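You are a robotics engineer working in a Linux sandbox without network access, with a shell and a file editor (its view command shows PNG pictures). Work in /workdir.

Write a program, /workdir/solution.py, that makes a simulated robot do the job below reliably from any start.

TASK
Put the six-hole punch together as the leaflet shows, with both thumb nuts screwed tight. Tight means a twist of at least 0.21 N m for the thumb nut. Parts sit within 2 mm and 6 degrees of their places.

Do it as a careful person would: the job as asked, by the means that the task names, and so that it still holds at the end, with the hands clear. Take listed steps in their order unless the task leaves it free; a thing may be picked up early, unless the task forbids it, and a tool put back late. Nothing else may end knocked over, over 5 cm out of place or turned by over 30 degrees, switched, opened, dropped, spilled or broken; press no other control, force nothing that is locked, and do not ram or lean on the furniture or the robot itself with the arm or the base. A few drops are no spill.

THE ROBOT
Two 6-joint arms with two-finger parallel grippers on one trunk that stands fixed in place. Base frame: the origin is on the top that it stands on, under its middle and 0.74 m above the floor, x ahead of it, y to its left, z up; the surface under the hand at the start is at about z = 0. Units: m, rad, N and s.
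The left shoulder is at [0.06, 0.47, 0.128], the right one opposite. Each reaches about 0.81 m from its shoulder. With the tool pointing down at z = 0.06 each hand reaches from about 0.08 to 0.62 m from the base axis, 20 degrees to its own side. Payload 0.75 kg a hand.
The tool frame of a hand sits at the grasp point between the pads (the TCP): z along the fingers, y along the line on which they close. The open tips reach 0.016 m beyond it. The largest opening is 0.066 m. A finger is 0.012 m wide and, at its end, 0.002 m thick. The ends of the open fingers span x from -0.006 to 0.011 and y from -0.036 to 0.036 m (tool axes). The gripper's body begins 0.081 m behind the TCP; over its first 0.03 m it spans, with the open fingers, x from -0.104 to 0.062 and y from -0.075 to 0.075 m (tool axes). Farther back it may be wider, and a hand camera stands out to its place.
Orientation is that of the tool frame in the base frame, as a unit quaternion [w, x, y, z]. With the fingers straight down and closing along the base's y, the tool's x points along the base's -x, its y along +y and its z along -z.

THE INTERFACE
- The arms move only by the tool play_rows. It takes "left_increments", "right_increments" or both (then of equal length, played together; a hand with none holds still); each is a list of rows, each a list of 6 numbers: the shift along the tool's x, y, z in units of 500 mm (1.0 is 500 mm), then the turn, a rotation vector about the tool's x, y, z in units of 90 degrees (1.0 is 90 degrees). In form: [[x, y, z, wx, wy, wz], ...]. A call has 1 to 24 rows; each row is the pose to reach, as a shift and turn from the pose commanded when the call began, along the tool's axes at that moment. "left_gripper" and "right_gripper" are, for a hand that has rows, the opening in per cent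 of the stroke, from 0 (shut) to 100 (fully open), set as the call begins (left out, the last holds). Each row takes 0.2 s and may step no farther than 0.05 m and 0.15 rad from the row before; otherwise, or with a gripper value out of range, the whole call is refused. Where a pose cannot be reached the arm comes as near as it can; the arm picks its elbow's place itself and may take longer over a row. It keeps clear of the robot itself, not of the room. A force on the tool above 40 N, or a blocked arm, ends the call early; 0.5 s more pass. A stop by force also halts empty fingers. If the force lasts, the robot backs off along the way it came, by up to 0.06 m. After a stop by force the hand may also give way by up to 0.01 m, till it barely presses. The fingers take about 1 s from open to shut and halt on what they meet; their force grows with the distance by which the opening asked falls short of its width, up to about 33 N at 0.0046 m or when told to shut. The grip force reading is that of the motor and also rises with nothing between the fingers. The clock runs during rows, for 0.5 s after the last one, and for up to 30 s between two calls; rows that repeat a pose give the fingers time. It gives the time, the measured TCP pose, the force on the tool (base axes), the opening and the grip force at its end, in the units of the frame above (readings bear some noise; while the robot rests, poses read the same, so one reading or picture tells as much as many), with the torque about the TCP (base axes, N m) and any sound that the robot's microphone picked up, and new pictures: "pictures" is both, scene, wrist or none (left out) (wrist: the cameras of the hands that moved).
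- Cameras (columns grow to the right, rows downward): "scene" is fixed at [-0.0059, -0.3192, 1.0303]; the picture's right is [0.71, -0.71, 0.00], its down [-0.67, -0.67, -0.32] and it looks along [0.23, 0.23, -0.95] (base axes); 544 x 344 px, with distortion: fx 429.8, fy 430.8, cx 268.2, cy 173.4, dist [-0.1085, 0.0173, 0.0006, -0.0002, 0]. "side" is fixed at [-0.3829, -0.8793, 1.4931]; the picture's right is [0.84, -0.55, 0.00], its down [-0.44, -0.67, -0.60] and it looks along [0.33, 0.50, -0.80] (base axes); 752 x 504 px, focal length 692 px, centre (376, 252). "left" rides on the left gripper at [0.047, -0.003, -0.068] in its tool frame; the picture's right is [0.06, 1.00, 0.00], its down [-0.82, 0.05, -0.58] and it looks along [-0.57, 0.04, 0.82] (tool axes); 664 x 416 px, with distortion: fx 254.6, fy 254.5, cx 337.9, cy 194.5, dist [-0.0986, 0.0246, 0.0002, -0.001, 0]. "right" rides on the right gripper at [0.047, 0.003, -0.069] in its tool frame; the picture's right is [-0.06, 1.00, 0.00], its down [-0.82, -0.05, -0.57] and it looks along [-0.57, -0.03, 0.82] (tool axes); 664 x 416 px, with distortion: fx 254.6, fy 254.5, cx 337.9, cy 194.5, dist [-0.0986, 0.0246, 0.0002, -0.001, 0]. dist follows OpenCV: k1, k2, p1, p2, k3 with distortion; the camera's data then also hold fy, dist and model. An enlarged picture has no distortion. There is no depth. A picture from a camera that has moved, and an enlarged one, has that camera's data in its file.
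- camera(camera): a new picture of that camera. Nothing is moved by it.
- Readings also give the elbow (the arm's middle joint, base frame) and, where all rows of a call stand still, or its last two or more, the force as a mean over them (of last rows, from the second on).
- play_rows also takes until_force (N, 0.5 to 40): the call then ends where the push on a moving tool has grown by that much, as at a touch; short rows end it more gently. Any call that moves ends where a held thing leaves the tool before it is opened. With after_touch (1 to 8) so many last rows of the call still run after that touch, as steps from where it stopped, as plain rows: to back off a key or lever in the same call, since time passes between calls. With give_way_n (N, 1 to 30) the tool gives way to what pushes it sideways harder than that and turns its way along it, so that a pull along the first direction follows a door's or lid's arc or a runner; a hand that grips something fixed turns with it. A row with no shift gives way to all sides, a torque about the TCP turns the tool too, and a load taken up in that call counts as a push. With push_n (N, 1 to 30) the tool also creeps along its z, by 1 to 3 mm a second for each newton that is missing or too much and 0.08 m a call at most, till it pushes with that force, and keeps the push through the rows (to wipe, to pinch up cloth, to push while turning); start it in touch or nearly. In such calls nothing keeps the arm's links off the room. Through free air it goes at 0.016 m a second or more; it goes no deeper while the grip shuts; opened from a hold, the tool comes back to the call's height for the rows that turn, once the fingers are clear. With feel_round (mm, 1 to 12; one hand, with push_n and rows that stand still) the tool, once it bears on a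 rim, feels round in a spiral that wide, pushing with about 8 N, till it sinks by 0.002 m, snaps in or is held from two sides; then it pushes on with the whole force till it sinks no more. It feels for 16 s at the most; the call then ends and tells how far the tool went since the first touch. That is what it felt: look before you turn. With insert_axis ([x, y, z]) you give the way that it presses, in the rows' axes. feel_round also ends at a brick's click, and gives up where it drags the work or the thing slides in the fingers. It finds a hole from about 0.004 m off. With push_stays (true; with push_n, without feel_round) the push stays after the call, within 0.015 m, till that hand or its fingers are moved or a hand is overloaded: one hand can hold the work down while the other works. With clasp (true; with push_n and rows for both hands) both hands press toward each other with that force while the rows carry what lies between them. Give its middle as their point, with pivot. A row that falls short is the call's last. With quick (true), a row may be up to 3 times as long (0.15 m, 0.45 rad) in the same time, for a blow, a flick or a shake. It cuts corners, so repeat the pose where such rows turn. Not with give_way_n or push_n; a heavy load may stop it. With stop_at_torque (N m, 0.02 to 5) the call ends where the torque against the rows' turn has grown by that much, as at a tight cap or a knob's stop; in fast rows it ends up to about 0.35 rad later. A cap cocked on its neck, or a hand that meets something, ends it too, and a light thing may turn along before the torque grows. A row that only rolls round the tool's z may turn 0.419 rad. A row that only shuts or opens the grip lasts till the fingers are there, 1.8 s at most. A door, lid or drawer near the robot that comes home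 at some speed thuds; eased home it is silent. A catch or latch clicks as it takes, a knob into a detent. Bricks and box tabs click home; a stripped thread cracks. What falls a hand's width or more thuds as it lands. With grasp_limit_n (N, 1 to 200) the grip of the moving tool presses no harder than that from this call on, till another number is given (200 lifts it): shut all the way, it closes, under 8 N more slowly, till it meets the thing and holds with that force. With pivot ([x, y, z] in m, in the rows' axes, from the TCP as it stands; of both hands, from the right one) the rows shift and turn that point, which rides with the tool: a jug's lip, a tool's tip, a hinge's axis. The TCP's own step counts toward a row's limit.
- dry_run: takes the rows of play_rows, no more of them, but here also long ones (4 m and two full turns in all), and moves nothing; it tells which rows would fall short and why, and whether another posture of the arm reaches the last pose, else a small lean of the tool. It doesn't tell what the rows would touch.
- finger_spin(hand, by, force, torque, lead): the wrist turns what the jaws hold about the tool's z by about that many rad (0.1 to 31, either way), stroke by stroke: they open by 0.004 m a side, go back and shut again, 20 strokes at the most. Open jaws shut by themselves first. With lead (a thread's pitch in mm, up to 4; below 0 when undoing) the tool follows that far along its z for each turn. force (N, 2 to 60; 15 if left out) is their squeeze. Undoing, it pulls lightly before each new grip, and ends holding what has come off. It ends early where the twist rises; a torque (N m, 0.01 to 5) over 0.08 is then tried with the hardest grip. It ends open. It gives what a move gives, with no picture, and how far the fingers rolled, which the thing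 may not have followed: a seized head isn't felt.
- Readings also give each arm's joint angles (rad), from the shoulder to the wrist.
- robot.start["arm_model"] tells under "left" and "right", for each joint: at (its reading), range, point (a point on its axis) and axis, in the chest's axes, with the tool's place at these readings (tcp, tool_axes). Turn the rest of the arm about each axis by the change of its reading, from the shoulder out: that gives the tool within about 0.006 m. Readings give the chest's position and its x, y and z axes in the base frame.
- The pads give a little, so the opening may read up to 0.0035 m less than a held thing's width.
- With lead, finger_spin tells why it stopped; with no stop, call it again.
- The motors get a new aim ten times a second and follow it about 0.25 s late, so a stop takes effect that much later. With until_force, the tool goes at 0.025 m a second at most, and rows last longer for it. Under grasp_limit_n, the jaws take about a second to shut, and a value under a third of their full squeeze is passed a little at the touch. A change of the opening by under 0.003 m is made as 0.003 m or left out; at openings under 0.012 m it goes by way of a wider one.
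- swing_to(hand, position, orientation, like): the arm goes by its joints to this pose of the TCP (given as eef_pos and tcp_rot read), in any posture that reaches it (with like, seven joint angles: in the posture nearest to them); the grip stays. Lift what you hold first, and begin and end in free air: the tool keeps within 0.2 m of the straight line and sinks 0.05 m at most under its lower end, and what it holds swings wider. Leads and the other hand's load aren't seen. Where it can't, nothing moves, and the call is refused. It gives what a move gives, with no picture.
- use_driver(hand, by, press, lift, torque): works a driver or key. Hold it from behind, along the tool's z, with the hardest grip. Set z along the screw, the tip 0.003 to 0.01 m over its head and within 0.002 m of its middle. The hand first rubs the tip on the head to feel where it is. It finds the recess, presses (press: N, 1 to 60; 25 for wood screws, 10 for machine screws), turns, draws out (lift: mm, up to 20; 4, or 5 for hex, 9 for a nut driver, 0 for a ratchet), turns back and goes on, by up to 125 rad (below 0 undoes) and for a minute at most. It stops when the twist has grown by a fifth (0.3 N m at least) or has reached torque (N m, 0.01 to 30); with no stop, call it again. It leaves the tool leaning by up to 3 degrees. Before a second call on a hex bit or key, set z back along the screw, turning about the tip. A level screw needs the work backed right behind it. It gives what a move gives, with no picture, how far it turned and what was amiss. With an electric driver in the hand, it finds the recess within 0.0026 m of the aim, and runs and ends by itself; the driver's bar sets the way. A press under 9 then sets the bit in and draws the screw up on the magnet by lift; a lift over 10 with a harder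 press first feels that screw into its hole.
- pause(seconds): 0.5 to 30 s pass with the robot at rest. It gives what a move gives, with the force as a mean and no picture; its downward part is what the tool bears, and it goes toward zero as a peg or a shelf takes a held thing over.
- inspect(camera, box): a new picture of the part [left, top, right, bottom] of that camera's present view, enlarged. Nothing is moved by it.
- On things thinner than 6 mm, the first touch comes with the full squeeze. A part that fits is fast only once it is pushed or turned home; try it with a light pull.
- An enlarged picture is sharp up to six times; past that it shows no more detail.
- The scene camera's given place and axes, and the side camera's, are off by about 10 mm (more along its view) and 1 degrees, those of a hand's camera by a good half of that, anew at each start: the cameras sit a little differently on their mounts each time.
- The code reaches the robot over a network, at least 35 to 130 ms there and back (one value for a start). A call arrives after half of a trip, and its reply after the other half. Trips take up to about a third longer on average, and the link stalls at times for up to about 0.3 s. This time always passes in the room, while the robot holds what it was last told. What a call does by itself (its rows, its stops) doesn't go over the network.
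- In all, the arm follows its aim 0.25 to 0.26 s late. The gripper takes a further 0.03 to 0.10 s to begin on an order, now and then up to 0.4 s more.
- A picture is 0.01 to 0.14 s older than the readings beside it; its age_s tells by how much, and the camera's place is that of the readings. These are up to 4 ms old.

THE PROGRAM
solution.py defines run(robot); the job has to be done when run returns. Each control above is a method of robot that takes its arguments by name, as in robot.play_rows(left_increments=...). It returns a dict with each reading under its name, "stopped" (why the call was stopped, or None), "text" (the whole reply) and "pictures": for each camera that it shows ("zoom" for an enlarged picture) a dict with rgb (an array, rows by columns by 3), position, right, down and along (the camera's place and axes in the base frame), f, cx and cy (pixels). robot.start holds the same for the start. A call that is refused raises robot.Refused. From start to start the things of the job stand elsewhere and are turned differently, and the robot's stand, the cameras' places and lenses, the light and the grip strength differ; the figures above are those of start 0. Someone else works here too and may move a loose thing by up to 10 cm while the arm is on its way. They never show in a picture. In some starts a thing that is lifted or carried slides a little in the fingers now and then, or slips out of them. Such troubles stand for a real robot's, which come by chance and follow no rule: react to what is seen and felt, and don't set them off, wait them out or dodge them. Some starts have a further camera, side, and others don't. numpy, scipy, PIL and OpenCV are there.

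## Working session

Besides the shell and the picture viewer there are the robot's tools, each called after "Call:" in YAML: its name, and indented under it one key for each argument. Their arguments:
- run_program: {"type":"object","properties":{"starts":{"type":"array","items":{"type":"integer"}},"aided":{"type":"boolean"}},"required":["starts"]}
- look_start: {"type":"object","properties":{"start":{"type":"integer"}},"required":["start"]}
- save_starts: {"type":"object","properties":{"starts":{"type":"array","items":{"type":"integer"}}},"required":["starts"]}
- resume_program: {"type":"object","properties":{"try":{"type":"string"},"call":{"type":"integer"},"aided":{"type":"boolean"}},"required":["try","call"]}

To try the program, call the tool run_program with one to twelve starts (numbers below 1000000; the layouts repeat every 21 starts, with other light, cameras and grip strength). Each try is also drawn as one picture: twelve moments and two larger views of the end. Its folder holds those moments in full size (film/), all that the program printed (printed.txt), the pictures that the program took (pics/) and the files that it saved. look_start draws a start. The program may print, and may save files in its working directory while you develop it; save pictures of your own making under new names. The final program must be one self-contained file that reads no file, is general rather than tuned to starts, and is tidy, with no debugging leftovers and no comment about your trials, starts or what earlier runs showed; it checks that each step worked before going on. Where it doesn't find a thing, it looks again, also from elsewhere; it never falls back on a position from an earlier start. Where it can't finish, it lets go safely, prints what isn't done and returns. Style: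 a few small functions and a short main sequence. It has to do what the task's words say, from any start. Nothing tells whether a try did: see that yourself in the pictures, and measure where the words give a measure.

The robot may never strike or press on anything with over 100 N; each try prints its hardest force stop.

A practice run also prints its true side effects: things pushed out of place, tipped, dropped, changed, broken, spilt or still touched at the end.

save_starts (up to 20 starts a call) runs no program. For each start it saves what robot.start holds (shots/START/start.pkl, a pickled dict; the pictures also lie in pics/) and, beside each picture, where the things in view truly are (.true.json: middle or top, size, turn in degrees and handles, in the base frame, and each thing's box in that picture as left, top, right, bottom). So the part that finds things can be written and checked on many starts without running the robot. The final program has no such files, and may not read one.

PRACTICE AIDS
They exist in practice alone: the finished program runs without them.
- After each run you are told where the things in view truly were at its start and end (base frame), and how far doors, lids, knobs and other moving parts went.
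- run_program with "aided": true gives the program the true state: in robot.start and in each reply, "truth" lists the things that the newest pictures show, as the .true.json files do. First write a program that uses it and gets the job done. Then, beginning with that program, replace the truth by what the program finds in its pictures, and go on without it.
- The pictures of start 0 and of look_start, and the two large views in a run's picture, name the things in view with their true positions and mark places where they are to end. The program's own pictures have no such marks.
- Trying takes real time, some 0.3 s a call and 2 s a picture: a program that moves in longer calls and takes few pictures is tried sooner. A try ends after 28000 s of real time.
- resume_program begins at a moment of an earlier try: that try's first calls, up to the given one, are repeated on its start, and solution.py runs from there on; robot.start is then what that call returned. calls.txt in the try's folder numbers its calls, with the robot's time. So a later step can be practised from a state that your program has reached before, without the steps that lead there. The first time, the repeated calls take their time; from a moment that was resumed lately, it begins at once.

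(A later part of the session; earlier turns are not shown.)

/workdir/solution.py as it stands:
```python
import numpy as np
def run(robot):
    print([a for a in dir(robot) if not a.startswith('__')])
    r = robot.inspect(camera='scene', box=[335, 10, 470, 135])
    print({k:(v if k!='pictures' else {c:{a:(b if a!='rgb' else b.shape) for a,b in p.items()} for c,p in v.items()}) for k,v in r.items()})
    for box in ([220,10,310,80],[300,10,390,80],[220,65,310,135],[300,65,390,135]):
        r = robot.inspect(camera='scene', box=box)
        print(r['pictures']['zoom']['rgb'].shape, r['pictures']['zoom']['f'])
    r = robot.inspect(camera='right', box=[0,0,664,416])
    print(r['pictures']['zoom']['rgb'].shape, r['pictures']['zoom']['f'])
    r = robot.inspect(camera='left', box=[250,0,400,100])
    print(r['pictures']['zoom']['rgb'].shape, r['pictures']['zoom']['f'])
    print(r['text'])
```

View /workdir/v/a.png

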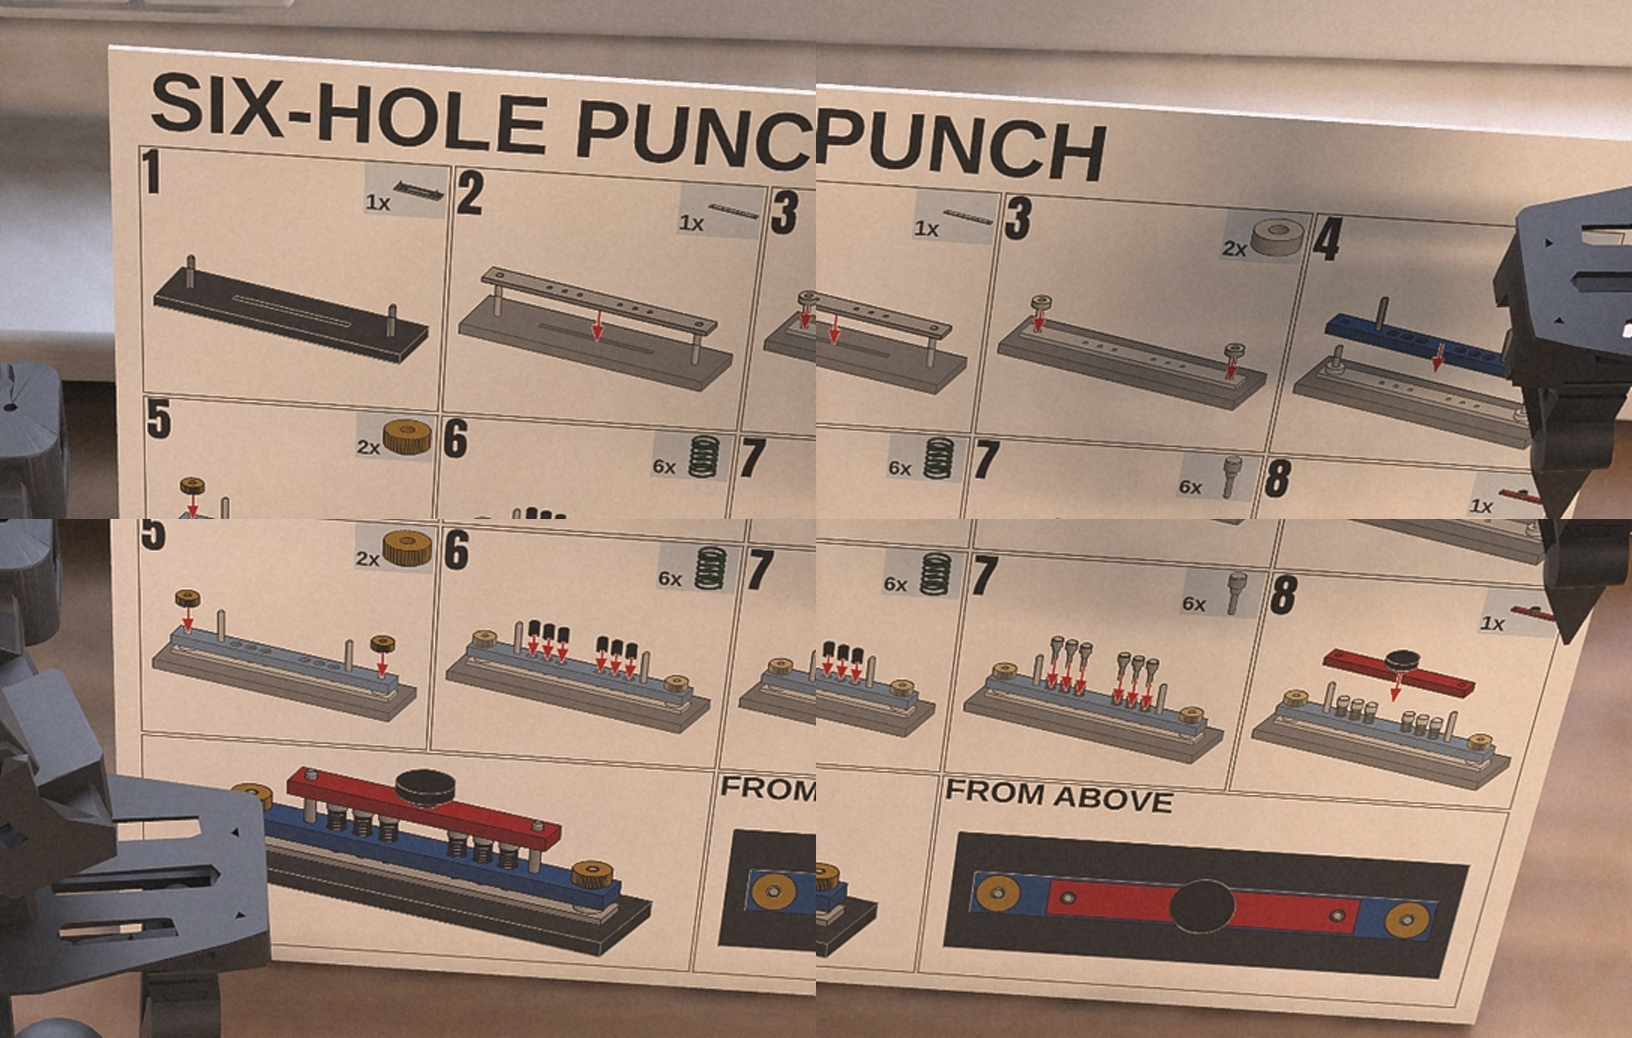

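```bash
mkdir -p /workdir/dev; cd /workdir
cat > dev/base.py <<'EOF'
import numpy as np, cv2, pickle, time
from scipy.spatial.transform import Rotation as Rot
np.set_printoptions(precision=4, suppress=True, linewidth=170)
DOWN = np.diag([-1., 1, -1])
def q2R(q): return Rot.from_quat([q[1], q[2], q[3], q[0]]).as_matrix()
def R2q(R):
    q = Rot.from_matrix(R).as_quat(); return [float(q[3]), float(q[0]), float(q[1]), float(q[2])]
def rv(v): return Rot.from_rotvec(v).as_matrix()
def lg(R): return Rot.from_matrix(R).as_rotvec()
def down(yaw=0, pitch=0):
    return rv([0, 0, np.radians(yaw)]) @ DOWN @ rv([0, np.radians(pitch), 0])
LOG = []
class Arm:
    def __init__(s, robot, side):
        s.robot, s.side = robot, side
        s.take(robot.start); s.cp, s.cR = s.p.copy(), s.R.copy()
    def take(s, r):
        s.r = r
        s.p = np.array(r[s.side + '_eef_pos']); s.R = q2R(r[s.side + '_tcp_rot'])
        s.q = np.array(r[s.side + '_joint angles']); s.f = np.array(r[s.side + '_wrist_force']); s.w = r[s.side + '_grip_width']
        return r
    def swing(s, p, R, **k):
        r = s.take(s.robot.swing_to(hand=s.side, position=[float(x) for x in p], orientation=R2q(R), **k)); s.cp, s.cR = np.array(p, float), R
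        return r
    def rows(s, poses, grip=None, **k):
        rows = [list(map(float, np.r_[s.cR.T @ (p - s.cp) / .5, lg(s.cR.T @ R) / (np.pi / 2)])) for p, R in poses]
        a = {s.side + '_increments': rows, **k}
        if grip is not None: a[s.side + '_gripper'] = grip
        r = s.take(s.robot.play_rows(**a)); s.cp, s.cR = np.array(poses[-1][0], float), poses[-1][1]
        return r
    def go(s, p, R=None, step=.04, hold=0, **k):
        p = np.array(p, float); R = s.cR if R is None else R
        w = lg(s.cR.T @ R); n = int(max(1, np.ceil(np.linalg.norm(p - s.cp) / step), np.ceil(np.linalg.norm(w) / .13)))
        poses = [(s.cp + (p - s.cp) * i / n, s.cR @ rv(w * i / n)) for i in range(1, n + 1)] + [(p, R)] * hold
        for i in range(0, len(poses), 24): r = s.rows(poses[i:i + 24], **k)
        return r
    def err(s): return np.r_[(s.p - s.cp) * 1000, np.degrees(lg(s.R @ s.cR.T))].round(2)
    def shot(s, tag, box=None):
        r = s.robot.inspect(camera=s.side, box=box) if box else s.robot.camera(camera=s.side)
        pic = list(r['pictures'].values())[0]
        LOG.append(dict(tag=tag, side=s.side, pic=pic, p=s.p, R=s.R, q=s.q, w=s.w, cp=s.cp, cR=s.cR, truth=r.get('truth'), box=box))
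        return pic
def dump(): pickle.dump(LOG, open('log.pkl', 'wb'))
def truth(r, name): return [t for t in r['truth'] if t['name'] == name]
EOF
cat > dev/e1.py <<'EOF'
def run(robot):
    import os
    print(os.getcwd())
    L, R = Arm(robot, 'left'), Arm(robot, 'right')
    t0=time.time()
    r = L.swing([.25, .4, .3], down()); print(r['text']); print(L.err())
    r = R.swing([.22, -.05, .16], down()); print(R.err(), R.q, R.f)
    for i in range(2):
        R.go(R.cp); print('hold', R.err(), R.f)
    for ax in range(3):
        for sg, n in ((1, 8), (-1, 12), (1, 4)):
            for i in range(n):
                p0 = R.p
                R.go(R.cp + np.eye(3)[ax] * .001 * sg); print(ax, sg, ((R.p - p0) * 1000).round(1), R.err(), R.f, R.r['time'])
    print(time.time()-t0)
    for y in (-.14,-.08,0,.08):
        R.go([.22, y, .12], down()); print(R.err(), R.f); R.shot('foot')
    R.go([.32, 0, .14], down()); R.shot('bars')
    R.go([.32, 0, .25], down(0, 30)); R.shot('bars'); print(R.err(), R.R)
    R.go([.32, 0, .25], down(0, -30)); R.shot('bars'); print(R.err(), R.R)
    R.go([.22, -.05, .14], down(), grip=0, hold=5); R.shot('shut')
    print(time.time()-t0)
    dump()
EOF
cat dev/base.py dev/e1.py > solution.py
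```

```text
(no output)
```

Call:
run_program:
  starts: [14]

```text
start 14: the program ran to its end; ended at 74 s after 92 calls; force stops 0; side effects: punch foot is still touched; picture: runs/003_start14/film.png
truly, at the start (base frame, m): punch foot middle [0.206, -0.017, 0.029], turned -90.0 degrees; die plate middle [0.288, 0.0, 0.015], turned -90.0 degrees; guide bar middle [0.346, 0.0, 0.042], turned -90.0 degrees; press bar middle [0.401, 0.0, 0.03], turned -90.0 degrees; punch spring middle [0.344, 0.192, 0.01], turned 119.0 degrees; punch spring middle [0.395, 0.207, 0.01], turned -26.0 degrees; punch spring middle [0.201, 0.367, 0.01], turned 128.0 degrees; punch spring middle [0.017, 0.164, 0.01], turned -92.0 degrees; punch spring middle [0.035, 0.234, 0.01], turned -146.0 degrees; spacer collar middle [0.472, 0.097, 0.004], turned -48.0 degrees; punch pin middle [0.326, -0.167, 0.02], turned -92.0 degrees; punch pin middle [0.303, -0.22, 0.02], turned -106.0 degrees; punch pin middle [0.061, -0.068, 0.02], turned 93.0 degrees; punch pin middle [0.408, -0.172, 0.02], turned -23.0 degrees; punch pin middle [0.332, -0.298, 0.02], turned 151.0 degrees; punch pin middle [0.103, -0.321, 0.02], turned -98.0 degrees
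truly, at the end (base frame, m): punch foot middle [0.206, -0.017, 0.029], turned -90.0 degrees; die plate middle [0.288, 0.0, 0.015], turned -90.0 degrees; guide bar middle [0.346, 0.0, 0.042], turned -90.0 degrees; press bar middle [0.401, 0.0, 0.03], turned -90.0 degrees; punch spring middle [0.344, 0.192, 0.01], turned 119.0 degrees; punch spring middle [0.395, 0.207, 0.01], turned -26.0 degrees; punch spring middle [0.201, 0.367, 0.01], turned 128.0 degrees; punch spring middle [0.017, 0.164, 0.01], turned -92.0 degrees; punch spring middle [0.035, 0.234, 0.01], turned -146.0 degrees; spacer collar middle [0.472, 0.097, 0.004], turned -48.0 degrees; punch pin middle [0.326, -0.167, 0.02], turned -92.0 degrees; punch pin middle [0.303, -0.22, 0.02], turned -106.0 degrees; punch pin middle [0.061, -0.068, 0.02], turned 93.0 degrees; punch pin middle [0.408, -0.172, 0.02], turned -23.0 degrees; punch pin middle [0.332, -0.298, 0.02], turned 151.0 degrees; punch pin middle [0.103, -0.321, 0.02], turned -98.0 degrees
    -1.9  -15.6   -1.95   0.57  -0.11] [-1.2 -2.6 -2.8] 43.0
2 1 [0.  0.1 0.3] [  0.    -1.8  -16.3   -1.95   0.57  -0.11] [-0.3 -2.  -1.2] 43.8
2 1 [-0.2 -0.3  0.7] [ -0.2   -2.1  -16.6   -1.95   0.57  -0.11] [-0.8 -2.3 -1.9] 44.6
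2 1 [ 0.  -0.2  0.4] [ -0.2   -2.3  -17.2   -2.06   0.57  -0.11] [-0.5 -2.4 -2.2] 45.4
2 1 [0.1 0.5 2.2] [ -0.1   -1.8  -16.    -1.83   0.57  -0.11] [-1.2 -1.4 -1.2] 46.1
2 1 [-0.1 -0.3  0.5] [ -0.2   -2.1  -16.5   -1.95   0.57  -0.11] [ 0.  -2.3 -3.8] 46.9
2 1 [0.  0.1 0.1] [ -0.2   -2.   -17.4   -1.95   0.57  -0.11] [-1.3 -1.  -2.4] 47.7
2 1 [0.  0.2 1.7] [ -0.2   -1.8  -16.7   -1.95   0.57  -0.11] [-0.4 -2.  -2.4] 48.5
2 -1 [0.2 0.1 0.7] [  0.    -1.7  -15.    -1.95   0.57  -0.11] [-0.6  0.6 -0.5] 49.3
2 -1 [0.  0.1 0.1] [  0.    -1.6  -13.9   -1.95   0.46  -0.11] [ 1.5  2.1 -0.4] 50.1
2 -1 [0.2 0.4 0.1] [  0.2   -1.2  -12.8   -1.83   0.46  -0.11] [ 1.4  2.1 -0.3] 50.8
2 -1 [ 0.1  0.3 -0.1] [  0.3   -0.9  -11.9   -1.6    0.46  -0.11] [0.8 3.  0. ] 51.6
2 -1 [0.  0.9 0. ] [  0.3    0.   -10.9   -1.49   0.34  -0.11] [1.6 4.1 1.3] 52.4
2 -1 [ 0.1  0.3 -0.1] [  0.4    0.3  -10.    -1.26   0.34  -0.11] [1.6 4.1 1.7] 53.2
2 -1 [ 0.1 -0.3 -1.6] [  0.5    0.   -10.6   -1.26   0.34  -0.11] [2.4 3.1 2.2] 54.0
2 -1 [ 0.   0.1 -0.9] [  0.5    0.1  -10.5   -1.26   0.34  -0.11] [1.9 3.6 2.6] 54.7
2 -1 [ 0.  -0.1 -0.1] [ 0.5   0.   -9.6  -1.26  0.34 -0.11] [1.7 3.4 2.1] 55.5
2 -1 [ 0.1  0.4 -0.1] [ 0.6   0.4  -8.7  -1.15  0.34 -0.11] [1.2 3.  1.4] 56.3
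2 -1 [-0.2 -0.6 -1.9] [ 0.4  -0.2  -9.6  -1.15  0.34 -0.11] [0.6 3.3 1.3] 57.1
2 -1 [ 0.1 -0.2 -0.6] [ 0.5  -0.4  -9.2  -1.15  0.34 -0.11] [1.4 2.  0.2] 57.8
2 1 [0. 0. 0.] [  0.5   -0.4  -10.2   -1.15   0.34  -0.11] [0.6 1.  0.1] 58.6
2 1 [-0.1 -0.1  0. ] [  0.4   -0.5  -11.2   -1.15   0.34   0.  ] [-0.1  0.1 -0.2] 59.4
2 1 [-0.1 -0.2  0. ] [  0.3   -0.7  -12.2   -1.26   0.34   0.  ] [-0.1 -1.2 -0.7] 60.2
2 1 [-0.4 -0.4  0.2] [ -0.1   -1.1  -13.    -1.38   0.34   0.  ] [-1.  -1.2 -2.3] 61.0
55.7469425201416
[ -1.2    1.3  -10.1   -1.72   0.57   0.  ] [2.4 4.8 0.6]
[-0.5  -5.1  -5.6  -0.69  0.11 -0.11] [-2.  -4.2 -1.5]
[-0.2  -5.5  -7.   -0.92  0.11 -0.11] [-0.9 -6.2 -1.5]
[ 0.9  -2.8  -7.6  -0.8   0.11  0.  ] [-2.5 -8.6 -2.2]
[ -1.     1.   -80.6   -0.61 -20.24   0.4 ] [[-0.9855 -0.005  -0.1694]
 [-0.003   0.9999 -0.0123]
 [ 0.1695 -0.0116 -0.9855]]
[  0.4   -0.1  -98.    -2.29 -19.03   0.1 ] [[-0.6557  0.0048  0.755 ]
 [-0.0267  0.9992 -0.0296]
 [-0.7545 -0.0395 -0.6551]]
74.72240209579468
```

```bash
cd /workdir; d=$(ls -d runs/* | tail -1); ls $d $d/pics; cat $d/printed.txt
```

```text
runs/003_start14:
calls.txt
film
film.png
log.pkl
pics
printed.txt
solution.py

runs/003_start14/pics:
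000_left.json
000_left.png
000_right.json
000_right.png
000_scene.json
000_scene.png
000_side.json
000_side.png
089_right.json
089_right.png
091_right.json
091_right.png
093_right.json
093_right.png
096_right.json
096_right.png
098_right.json
098_right.png
100_right.json
100_right.png
103_right.json
103_right.png
105_right.json
105_right.png
/workdir/runs/003_start14
time: 1.8
left_eef_pos: [0.2547, 0.3984, 0.2964]
left_tcp_rot: [-0.008, 0.0, 1.0, 0.003]
left_wrist_force: [3.6, -1.8, 3.0]
left_moment: [-0.04, -0.15, 0.03]
left_grip_width: 0.066
left_gripper_force: 0.0
left_joint angles: [0.353, -0.461, 0.0, 1.787, 0.0, 1.833, 0.353]
left_elbow: [-0.0149, 0.498, 0.423]
right_eef_pos: [0.2978, -0.1937, 0.2962]
right_tcp_rot: [-0.002, 0.0, 1.0, -0.005]
right_wrist_force: [0.3, 0.4, 1.2]
right_moment: [0.0, -0.01, 0.01]
right_grip_width: 0.066
right_gripper_force: 0.1
right_joint angles: [0.86, 0.052, 0.0, 1.279, -0.002, 1.822, 0.86]
right_elbow: [0.109, -0.4131, 0.4249]
chest position: [0.0, 0.0001, 0.128]
chest axes: [[1.0, 0.0001, 0.0], [-0.0001, 1.0, 0.0], [0.0, 0.0, 1.0]]
[ 4.7  -1.6  -3.6   0.34  0.92  0.  ]
[ 1.7  -1.7  -0.9  -0.46 -0.11 -0.11] [ 1.203  0.323  0.     1.363 -0.002  1.461  1.204] [0.3 1.5 2. ]
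hold [ 1.7  -0.7  -2.1  -0.23 -0.11 -0.11] [0.8 0.8 2.1]
hold [ 1.6  -0.8  -2.3  -0.46 -0.11 -0.11] [0.9 0.8 1. ]
0 1 [-0.1  0.  -0.3] [ 0.5  -0.8  -2.6  -0.46  0.   -0.11] [0.3 0.9 1.5] 5.4
0 1 [-0.2 -0.1 -0.5] [-0.7  -0.9  -3.1  -0.46  0.   -0.11] [-0.8 -1.3  0.6] 6.1
0 1 [ 0.   0.  -0.3] [-1.7  -0.9  -3.4  -0.46  0.   -0.11] [-0.3 -1.4  0.7] 6.9
0 1 [ 1.1 -0.2 -1.7] [-1.6  -1.1  -5.1  -0.69  0.11 -0.11] [-0.9 -4.4 -0.8] 7.7
0 1 [ 0.6 -0.3  0. ] [-2.   -1.4  -5.1  -0.69  0.11 -0.11] [-2.  -3.7 -0.2] 8.5
0 1 [ 1.2 -0.2 -0.1] [-1.8  -1.6  -5.2  -0.69  0.11 -0.11] [-1.9 -2.8 -1.5] 9.3
0 1 [ 0.7 -0.2 -0.1] [-2.1  -1.8  -5.3  -0.69  0.11  0.  ] [-1.6 -3.   0.1] 10.0
0 1 [ 0.6 -0.1  0. ] [-2.5  -1.9  -5.3  -0.69  0.11  0.  ] [-1.1 -4.5 -0.1] 10.8
0 -1 [ 0.1  0.2 -0.5] [-1.4  -1.7  -5.8  -0.8   0.11  0.  ] [-1.3 -5.2 -0.1] 11.6
0 -1 [0. 0. 0.] [-0.4  -1.7  -5.8  -0.8   0.11  0.  ] [-1.3 -4.4 -0.5] 12.4
0 -1 [0.  0.1 0. ] [ 0.6  -1.6  -5.8  -0.8   0.11  0.  ] [-0.5 -2.1 -0.2] 13.2
0 -1 [-0.5  0.2  0. ] [ 1.1  -1.4  -5.8  -0.8   0.11 -0.11] [ 0.1 -0.8 -0.2] 13.9
0 -1 [-1.5  0.4 -0.2] [ 0.6  -1.   -6.   -0.8   0.11 -0.11] [-0.5 -0.3  1. ] 14.7
0 -1 [-0.1  0.  -0.1] [ 1.5  -1.   -6.1  -0.8   0.11 -0.11] [0.4 0.8 1. ] 15.5
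0 -1 [-1.1  0.3 -0.3] [ 1.4  -0.7  -6.4  -0.8   0.11 -0.11] [1.  2.2 1.2] 16.3
0 -1 [-0.9  0.4 -0.4] [ 1.5  -0.3  -6.8  -0.92  0.11 -0.11] [1.4 3.3 2. ] 17.1
0 -1 [-1.  -0.2 -0.1] [ 1.5  -0.5  -6.9  -0.92  0.11 -0.11] [1.3 2.1 1.6] 17.8
0 -1 [-0.9  0.1 -0.4] [ 1.6  -0.4  -7.3  -0.92  0.23 -0.11] [1.5 3.7 1.5] 18.6
0 -1 [-0.7  0.1 -0.4] [ 1.9  -0.3  -7.7  -1.03  0.23 -0.11] [0.7 2.7 2.2] 19.4
0 -1 [-1.4  0.5 -0.4] [ 1.5   0.2  -8.1  -1.03  0.23 -0.11] [1.9 2.5 2.4] 20.2
0 1 [ 0.  -0.4 -0.6] [ 0.5  -0.2  -8.7  -1.15  0.23 -0.11] [1.  3.2 1.7] 20.9
0 1 [-0.1  0.  -0.1] [-0.6  -0.2  -8.8  -1.15  0.23 -0.11] [0.5 1.1 0.2] 21.7
0 1 [0. 0. 0.] [-1.6  -0.2  -8.8  -1.15  0.23 -0.11] [0.2 2.4 0.5] 22.6
0 1 [ 0.6 -0.3 -0.1] [-2.   -0.5  -8.9  -1.15  0.23  0.  ] [-0.9  0.3  0. ] 23.4
1 1 [ 0.  -0.1  0.1] [-2.   -1.6  -8.8  -1.15  0.23  0.  ] [-1.3 -1.  -0.1] 24.2
1 1 [0.1 0.1 0.1] [-1.9  -2.5  -8.7  -1.15  0.23  0.  ] [-1.7 -4.2 -1. ] 25.0
1 1 [0.4 0.7 1.3] [-1.5  -2.8  -7.4  -0.92  0.23  0.  ] [-1.8 -5.  -1.5] 25.8
1 1 [0.2 0.8 0.6] [-1.3  -3.   -6.8  -0.8   0.11  0.  ] [-2.8 -4.9 -1.4] 26.6
1 1 [0.4 0.6 0.7] [-0.9  -3.4  -6.1  -0.8   0.11  0.  ] [-2.4 -6.9 -1.2] 27.4
1 1 [ 0.7  1.8 -0.5] [-0.2  -2.6  -6.6  -0.8   0.11  0.  ] [-1.9 -5.3 -2. ] 28.1
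1 1 [ 0.3  0.8 -0.3] [ 0.1  -2.8  -6.9  -0.8   0.11  0.  ] [-2.1 -5.6 -1.1] 28.9
1 1 [0.  0.2 0.1] [ 0.1  -3.6  -6.8  -0.8   0.11  0.  ] [-1.9 -5.4 -1.7] 29.7
1 -1 [0.  0.1 0.2] [ 0.1  -2.5  -6.6  -0.69  0.11  0.  ] [-2.1 -4.2 -1.5] 30.5
1 -1 [0. 0. 0.] [ 0.1  -1.5  -6.6  -0.8   0.11  0.  ] [-1.4 -3.5 -1.8] 31.3
1 -1 [0.  0.  0.1] [ 0.1  -0.5  -6.5  -0.8   0.11  0.  ] [ 0.2 -1.   0.3] 32.0
1 -1 [-0.1  0.  -0.1] [ 0.    0.5  -6.6  -0.8   0.11  0.  ] [0.9 1.5 0.4] 32.8
1 -1 [-0.4 -0.7 -1. ] [-0.4   0.8  -7.6  -1.03  0.23  0.  ] [1.5 2.4 2.3] 33.6
1 -1 [-0.2 -1.  -1.4] [-0.6   0.8  -9.   -1.26  0.34  0.  ] [2.2 3.8 0.3] 34.4
1 -1 [-0.1 -0.6 -1.3] [ -0.7    1.2  -10.3   -1.38   0.34   0.  ] [0.8 4.5 1.7] 35.2
1 -1 [ 0.5 -1.8 -1.9] [ -0.2    0.4  -12.2   -1.6    0.34   0.  ] [0.5 5.8 2. ] 36.0
1 -1 [-0.3 -0.6 -1.8] [ -0.5    0.8  -14.    -1.72   0.46  -0.11] [2.1 6.1 2. ] 36.7
1 -1 [ 0.2 -0.3 -0.2] [ -0.3    1.5  -14.2   -1.83   0.57  -0.11] [1.5 5.9 1.4] 37.6
1 -1 [-0.5 -1.6 -2.4] [ -0.8    0.9  -16.6   -1.95   0.57  -0.11] [2.2 4.9 1. ] 38.4
1 -1 [ 0.5 -0.3  0. ] [ -0.3    1.6  -16.6   -1.95   0.57  -0.11] [1.6 5.1 1.1] 39.1
1 1 [ 0.  -0.1  0.1] [ -0.3    0.5  -16.5   -1.95   0.57  -0.11] [ 1.7  3.5 -0.1] 39.9
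1 1 [0.  0.  0.1] [ -0.3   -0.5  -16.4   -1.95   0.57  -0.11] [ 0.9  1.2 -0.9] 40.7
1 1 [0.  0.  0.2] [ -0.3   -1.5  -16.2   -1.95   0.57  -0.11] [ 0.5 -0.1  0.1] 41.5
1 1 [0.2 0.1 0.1] [ -0.1   -2.4  -16.1   -1.95   0.57  -0.11] [-1.3 -2.4 -2.5] 42.2
2 1 [0.1 0.5 1.5] [  0.    -1.9  -15.6   -1.95   0.57  -0.11] [-1.2 -2.6 -2.8] 43.0
2 1 [0.  0.1 0.3] [  0.    -1.8  -16.3   -1.95   0.57  -0.11] [-0.3 -2.  -1.2] 43.8
2 1 [-0.2 -0.3  0.7] [ -0.2   -2.1  -16.6   -1.95   0.57  -0.11] [-0.8 -2.3 -1.9] 44.6
2 1 [ 0.  -0.2  0.4] [ -0.2   -2.3  -17.2   -2.06   0.57  -0.11] [-0.5 -2.4 -2.2] 45.4
2 1 [0.1 0.5 2.2] [ -0.1   -1.8  -16.    -1.83   0.57  -0.11] [-1.2 -1.4 -1.2] 46.1
2 1 [-0.1 -0.3  0.5] [ -0.2   -2.1  -16.5   -1.95   0.57  -0.11] [ 0.  -2.3 -3.8] 46.9
2 1 [0.  0.1 0.1] [ -0.2   -2.   -17.4   -1.95   0.57  -0.11] [-1.3 -1.  -2.4] 47.7
2 1 [0.  0.2 1.7] [ -0.2   -1.8  -16.7   -1.95   0.57  -0.11] [-0.4 -2.  -2.4] 48.5
2 -1 [0.2 0.1 0.7] [  0.    -1.7  -15.    -1.95   0.57  -0.11] [-0.6  0.6 -0.5] 49.3
2 -1 [0.  0.1 0.1] [  0.    -1.6  -13.9   -1.95   0.46  -0.11] [ 1.5  2.1 -0.4] 50.1
2 -1 [0.2 0.4 0.1] [  0.2   -1.2  -12.8   -1.83   0.46  -0.11] [ 1.4  2.1 -0.3] 50.8
2 -1 [ 0.1  0.3 -0.1] [  0.3   -0.9  -11.9   -1.6    0.46  -0.11] [0.8 3.  0. ] 51.6
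2 -1 [0.  0.9 0. ] [  0.3    0.   -10.9   -1.49   0.34  -0.11] [1.6 4.1 1.3] 52.4
2 -1 [ 0.1  0.3 -0.1] [  0.4    0.3  -10.    -1.26   0.34  -0.11] [1.6 4.1 1.7] 53.2
2 -1 [ 0.1 -0.3 -1.6] [  0.5    0.   -10.6   -1.26   0.34  -0.11] [2.4 3.1 2.2] 54.0
2 -1 [ 0.   0.1 -0.9] [  0.5    0.1  -10.5   -1.26   0.34  -0.11] [1.9 3.6 2.6] 54.7
2 -1 [ 0.  -0.1 -0.1] [ 0.5   0.   -9.6  -1.26  0.34 -0.11] [1.7 3.4 2.1] 55.5
2 -1 [ 0.1  0.4 -0.1] [ 0.6   0.4  -8.7  -1.15  0.34 -0.11] [1.2 3.  1.4] 56.3
2 -1 [-0.2 -0.6 -1.9] [ 0.4  -0.2  -9.6  -1.15  0.34 -0.11] [0.6 3.3 1.3] 57.1
2 -1 [ 0.1 -0.2 -0.6] [ 0.5  -0.4  -9.2  -1.15  0.34 -0.11] [1.4 2.  0.2] 57.8
2 1 [0. 0. 0.] [  0.5   -0.4  -10.2   -1.15   0.34  -0.11] [0.6 1.  0.1] 58.6
2 1 [-0.1 -0.1  0. ] [  0.4   -0.5  -11.2   -1.15   0.34   0.  ] [-0.1  0.1 -0.2] 59.4
2 1 [-0.1 -0.2  0. ] [  0.3   -0.7  -12.2   -1.26   0.34   0.  ] [-0.1 -1.2 -0.7] 60.2
2 1 [-0.4 -0.4  0.2] [ -0.1   -1.1  -13.    -1.38   0.34   0.  ] [-1.  -1.2 -2.3] 61.0
55.7469425201416
[ -1.2    1.3  -10.1   -1.72   0.57   0.  ] [2.4 4.8 0.6]
[-0.5  -5.1  -5.6  -0.69  0.11 -0.11] [-2.  -4.2 -1.5]
[-0.2  -5.5  -7.   -0.92  0.11 -0.11] [-0.9 -6.2 -1.5]
[ 0.9  -2.8  -7.6  -0.8   0.11  0.  ] [-2.5 -8.6 -2.2]
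[ -1.     1.   -80.6   -0.61 -20.24   0.4 ] [[-0.9855 -0.005  -0.1694]
 [-0.003   0.9999 -0.0123]
 [ 0.1695 -0.0116 -0.9855]]
[  0.4   -0.1  -98.    -2.29 -19.03   0.1 ] [[-0.6557  0.0048  0.755 ]
 [-0.0267  0.9992 -0.0296]
 [-0.7545 -0.0395 -0.6551]]
74.72240209579468
```

```bash
cd /workdir; d=runs/003_start14; tail -22 $d/calls.txt; python3 -c "
import cv2,glob,numpy as np,pickle
L=pickle.load(open('$d/log.pkl','rb'))
ims=[l['pic']['rgb'][:,:,::-1] for l in L]
for l in L: print(l['tag'],l['p'],l['q'])
cv2.imwrite('v/a.png',np.vstack([np.hstack(ims[i:i+2]) for i in (0,2,4,6)]))
"
```

```text
71 57.1 s play_rows
72 57.8 s play_rows
73 58.6 s play_rows
74 59.4 s play_rows
75 60.2 s play_rows
76 61.0 s play_rows
77 62.2 s play_rows
78 62.2 s camera
79 63.2 s play_rows
80 63.3 s camera
81 64.3 s play_rows
82 64.4 s camera
83 65.5 s play_rows
84 65.5 s camera
85 66.9 s play_rows
86 67.0 s camera
87 68.2 s play_rows
88 68.2 s camera
89 70.7 s play_rows
90 70.8 s camera
91 73.4 s play_rows
92 73.5 s camera
foot [ 0.2188 -0.1387  0.1099] [ 1.126  0.117  0.     1.827 -0.002  1.229  1.126]
foot [ 0.2195 -0.0851  0.1144] [ 1.18   0.253  0.     1.621 -0.002  1.281  1.18 ]
foot [ 0.2198 -0.0055  0.113 ] [ 1.241  0.51   0.     1.223 -0.002  1.424  1.243]
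foot [0.2209 0.0772 0.1124] [ 1.286  0.948  0.     0.429 -0.002  1.778  1.285]
bars [0.3186 0.0007 0.1156] [1.07  0.745 0.    0.805 0.    1.644 1.07 ]
bars [0.319  0.001  0.1694] [1.018 0.946 0.    0.248 0.155 2.046 1.077]
bars [ 3.204e-01 -1.000e-04  1.520e-01] [ 1.344  0.511  0.     1.319 -0.894  1.264  1.599]
shut [ 0.2644 -0.0525  0.026 ] [ 1.258  0.463  0.     1.656 -0.412  0.974  1.478]
```

View /workdir/v/a.png

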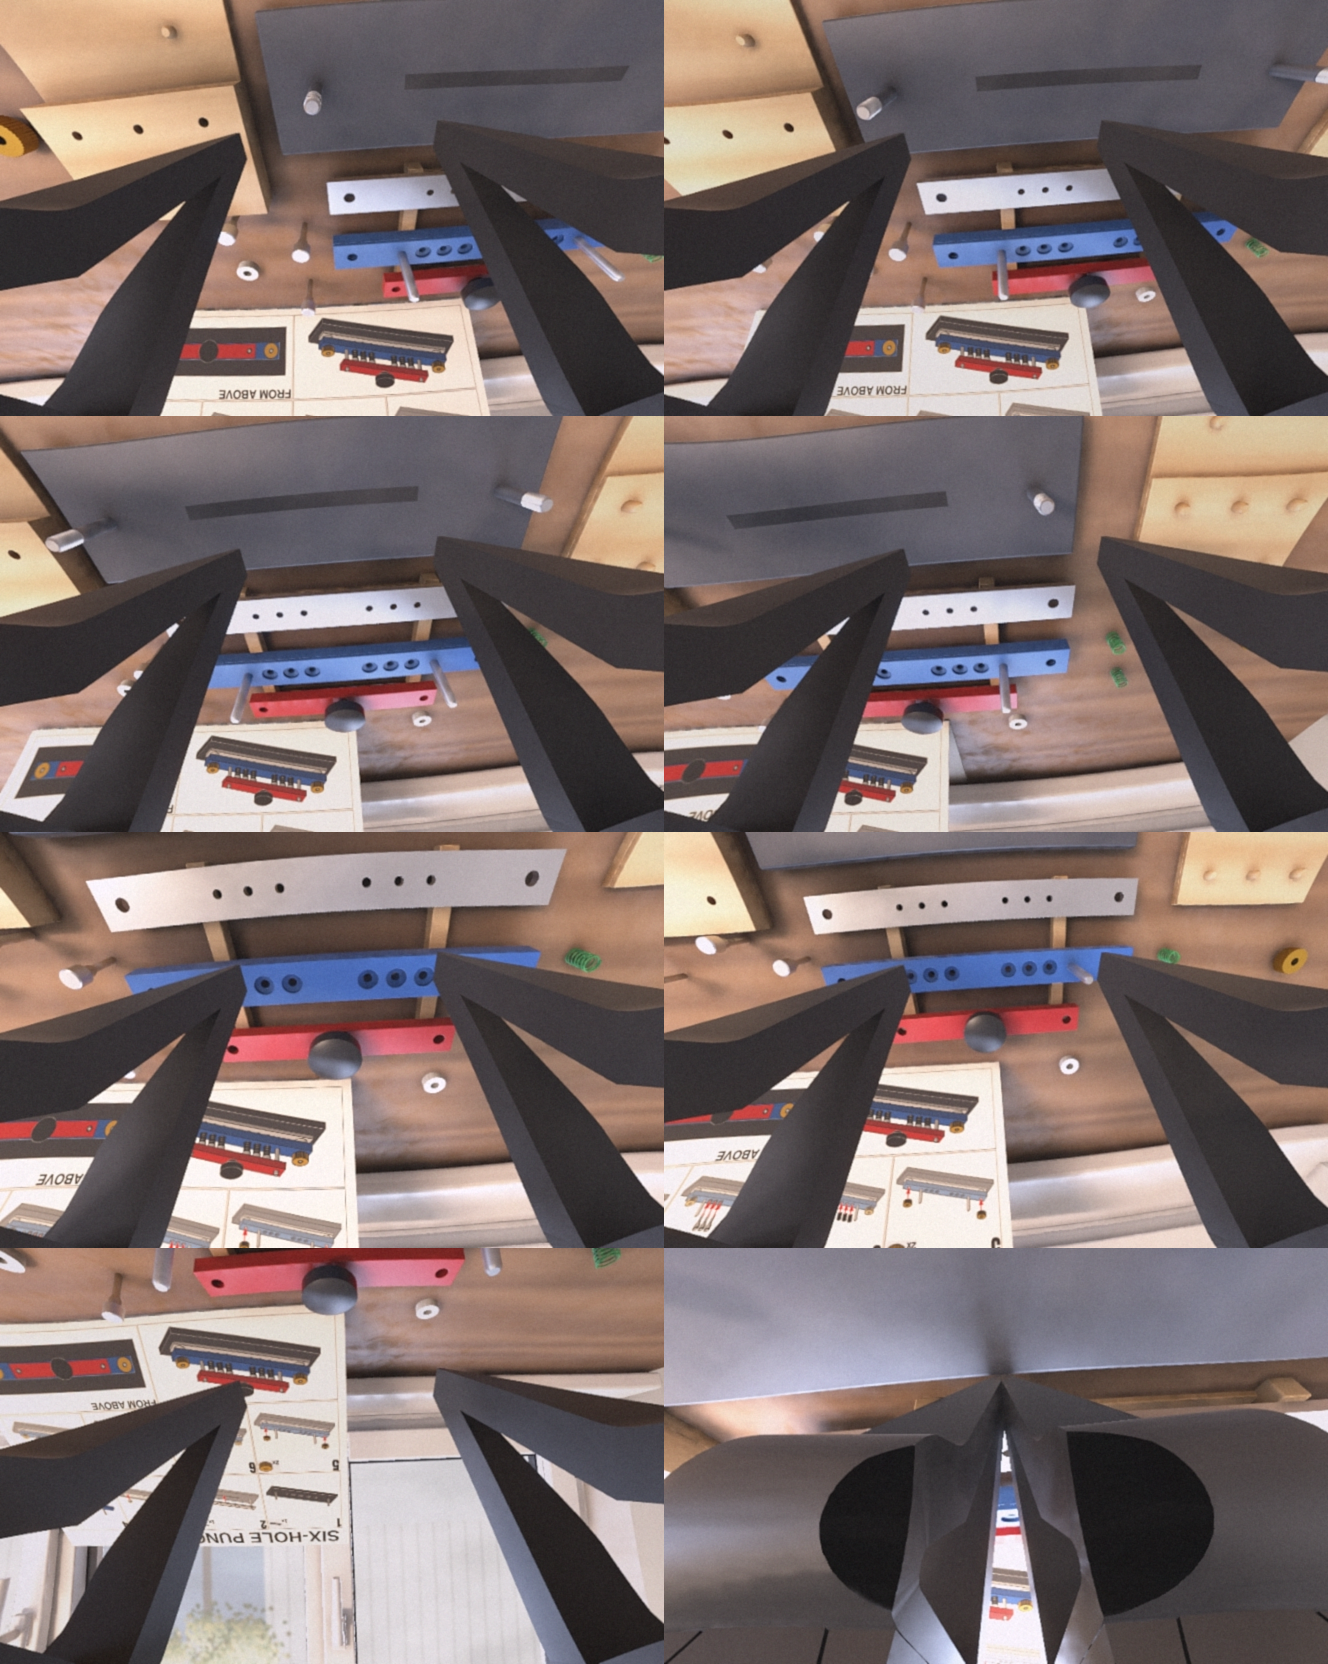

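```bash
cd /workdir; cat >> dev/base.py <<'EOF'
# ---- kinematics (own joint convention: waist, shoulder, elbow, roll, pitch, spin; same for both arms)
def Rx(a): c, s = np.cos(a), np.sin(a); return np.array([[1, 0, 0], [0, c, -s], [0, s, c]])
def Ry(a): c, s = np.cos(a), np.sin(a); return np.array([[c, 0, s], [0, 1, 0], [-s, 0, c]])
def Rz(a): c, s = np.cos(a), np.sin(a); return np.array([[c, -s, 0], [s, c, 0], [0, 0, 1]])
UP, FORE, HAND = np.array([.05955, 0, .3]), .3, .1998
SH = {'left': np.array([.06, .47, .128]), 'right': np.array([.06, -.47, .128])}
def chain(side, q):
    R1 = Rz(q[0]); R2 = R1 @ Ry(q[1]); R3 = R2 @ Ry(q[2]); R4 = R3 @ Rz(q[3]); R5 = R4 @ Ry(q[4]); R6 = R5 @ Rz(q[5])
    s = SH[side]; e = s + R2 @ UP; w = e + R3[:, 2] * FORE; t = w + R5[:, 2] * HAND
    return t, R6, np.array([s, s, e, w, w, w]), np.array([R1[:, 2], R2[:, 1], R3[:, 1], R4[:, 2], R5[:, 1], R6[:, 2]])
def fk(side, q): return chain(side, q)[:2]
def jac(side, q):
    t, R, P, A = chain(side, q); return np.vstack([np.cross(A, t - P).T, A.T])
def ik(side, p, R):
    d = p - R[:, 2] * HAND - SH[side]; r = np.hypot(d[0], d[1]); D = np.linalg.norm(d); U = np.linalg.norm(UP); b = np.arctan2(UP[0], UP[2])
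    c = (D * D - U * U - FORE ** 2) / (2 * U * FORE)
    if abs(c) > 1: return None
    g = np.arccos(c); q = np.zeros(6)
    q[0] = np.arctan2(d[1], d[0]); q[2] = g + b; q[1] = np.arctan2(r, d[2]) - np.arctan2(FORE * np.sin(g), U + FORE * np.cos(g)) - b
    M = (Rz(q[0]) @ Ry(q[1] + q[2])).T @ R
    q[4] = np.arccos(M[2, 2]); q[3] = np.arctan2(M[1, 2], M[0, 2]); q[5] = np.arctan2(M[2, 1], -M[2, 0])
    return q
def own(side, q):
    s = -1 if side == 'left' else 1
    return np.array([s * q[0], q[1], q[3], s * q[4], q[5], s * q[6]])
EOF
cat > /tmp/t.py <<'EOF'
exec(open('dev/base.py').read())
L=pickle.load(open('runs/003_start14/log.pkl','rb'))
for l in L:
    q=own('right',l['q']);p,R=fk('right',q);print((p-l['p'])*1000,np.degrees(lg(R@l['R'].T)),ik('right',l['p'],l['R'])-q)
for s in range(4):
    st=pickle.load(open(f'shots/{s}/start.pkl','rb'))
    for side in SH:
        m=st['arm_model'][side];q=own(side,m['at']);p,R=fk(side,q);print(side,(p-m['tcp']-[0,0,.128])*1000,(p-st[side+'_eef_pos'])*1000,np.degrees(lg(R@np.array(m['tool_axes']))))
        pic=st['pictures'][side]; print('   cam',R.T@(pic['position']-np.array(st[side+'_eef_pos'])),R.T@pic['right'],R.T@pic['along'],pic['cx'],pic['cy'],pic['dist'])
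EOF
python3 /tmp/t.py
cat > dev/e2.py <<'EOF'
def both(robot, arms, qs, n=1, **k):
    a = {}
    for A, q in zip(arms, qs):
        p, R = fk(A.side, q)
        a[A.side + '_increments'] = [list(map(float, np.r_[A.cR.T @ (p - A.cp) / .5, lg(A.cR.T @ R) / (np.pi / 2)]))] * n
        A.cp, A.cR = p, R
    r = robot.play_rows(**a, **k)
    for A, q in zip(arms, qs):
        A.take(r); LOG.append(dict(side=A.side, qc=q.copy(), q=A.q, p=A.p, R=A.R, f=A.f, m=r[A.side + '_moment'], t=r['time'], stopped=r['stopped']))
def run(robot):
    L, R = Arm(robot, 'left'), Arm(robot, 'right')
    L.swing([.25, .22, .15], down(-60)); R.swing([.19, -.03, .15], down(90))
    L.swing([.25, .25, .15], down(-60))
    qs = [ik(A.side, A.cp, A.cR) for A in (L, R)]
    for j in range(6):
        d = .005 if j in (1, 2) else .003 if j == 0 else .006
        for sg, n in ((1, 10), (-1, 20), (1, 10)):
            for i in range(n):
                for q in qs: q[j] += d * sg
                both(robot, (L, R), qs)
    dump()
EOF
cat dev/base.py dev/e2.py > solution.py
```

```text
[-0.4472  0.0432  0.0163] [0.0483 0.105  0.0383] [-0.0001  0.0005 -0.0006 -0.0021  0.0001  0.0014]
[-0.5349 -0.0547 -0.2116] [-0.0642  0.0777  0.1477] [-0.0008 -0.0004 -0.0002 -0.0008 -0.001   0.0021]
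[-0.283   0.2982 -0.4715] [0.0447 0.0634 0.0171] [-0.0002 -0.0007 -0.0004 -0.0013  0.0015  0.0003]
[-0.3436 -0.1583  0.2171] [ 0.0334 -0.0059  0.0345] [-0.0005  0.0046 -0.0081 -0.0001  0.0042  0.0001]
[-0.9486  0.0365 -0.7341] [-0.1121  0.184   0.1118] [-0.0009 -0.0012 -0.0004 -0.0018 -0.0017  0.001 ]
[-0.5388  0.1634 -0.6902] [-0.1357  0.0626  0.081 ] [-0.0011 -0.0062  0.0097 -0.0001 -0.0061 -0.0006]
[ 0.398  -0.1267  0.8881] [-0.0409 -0.0408 -0.1316] [ 0.0005 -0.0006  0.0037 -0.0001 -0.0038  0.0017]
[ 0.1866  0.0255 -0.2903] [-0.0525  0.0878  0.073 ] [ 0.0009 -0.001   0.001  -0.0018 -0.0002  0.0034]
left [-0.0549  0.0517 -0.065 ] [-0.1549 -0.0483 -0.265 ] [ 0.0026  0.0502 -0.0467]
   cam [ 0.0481 -0.0019 -0.0677] [0.0618 0.998  0.0004] [-0.5745  0.0352  0.8176] 337.9 194.5 [-0.0986  0.0246  0.0002 -0.001   0.    ]
right [-0.0626 -0.063  -0.1216] [-0.0626 -0.063  -0.1216] [-0.0057  0.0529  0.0421]
   cam [ 0.0469  0.0023 -0.0685] [-0.0595  0.9983  0.0003] [-0.5746 -0.0346  0.8177] 337.9 194.5 [-0.0986  0.0246  0.0002 -0.001   0.    ]
left [-0.078  0.011 -0.109] [ 0.022  0.011 -0.009] [ 0.0001  0.0519 -0.0536]
   cam [ 0.0461 -0.0045 -0.0681] [0.0625 0.998  0.0008] [-0.5755  0.0353  0.8171] 337.9 194.5 [-0.0986  0.0246  0.0002 -0.001   0.    ]
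right [-0.0392 -0.0389 -0.1226] [-0.1392  0.0611 -0.1226] [0.0023 0.0426 0.0395]
   cam [ 0.0473  0.0037 -0.0684] [-0.0587  0.9983  0.0005] [-0.5752 -0.0342  0.8173] 337.9 194.5 [-0.0986  0.0246  0.0002 -0.001   0.    ]
left [-0.1222  0.0246 -0.0525] [-0.0222  0.1246  0.0475] [-0.002   0.0478 -0.0419]
   cam [ 0.0469 -0.0012 -0.0679] [ 0.0607  0.9981 -0.0002] [-0.5744  0.0352  0.8178] 337.9 194.5 [-0.0986  0.0246  0.0002 -0.001   0.    ]
right [-0.1094  0.0217 -0.1028] [-0.1094 -0.0783 -0.1028] [-0.0011  0.0497  0.0468]
   cam [ 0.0475  0.0021 -0.0683] [-0.0609  0.9982 -0.0005] [-0.5744 -0.0346  0.8177] 337.9 194.5 [-0.0986  0.0246  0.0002 -0.001   0.    ]
left [-0.1379 -0.0305 -0.1725] [-0.0379 -0.2305  0.0275] [-0.0018  0.0505 -0.0465]
   cam [ 0.0484 -0.0015 -0.068 ] [0.0605 0.9982 0.0008] [-0.5748  0.0343  0.8175] 337.9 194.5 [-0.0986  0.0246  0.0002 -0.001   0.    ]
right [-0.0438  0.0345 -0.1505] [-0.0438 -0.0655 -0.1505] [0.0033 0.0458 0.0505]
   cam [ 0.0469  0.0022 -0.0683] [-0.061   0.9981  0.0009] [-0.5748 -0.0359  0.8175] 337.9 194.5 [-0.0986  0.0246  0.0002 -0.001   0.    ]
```

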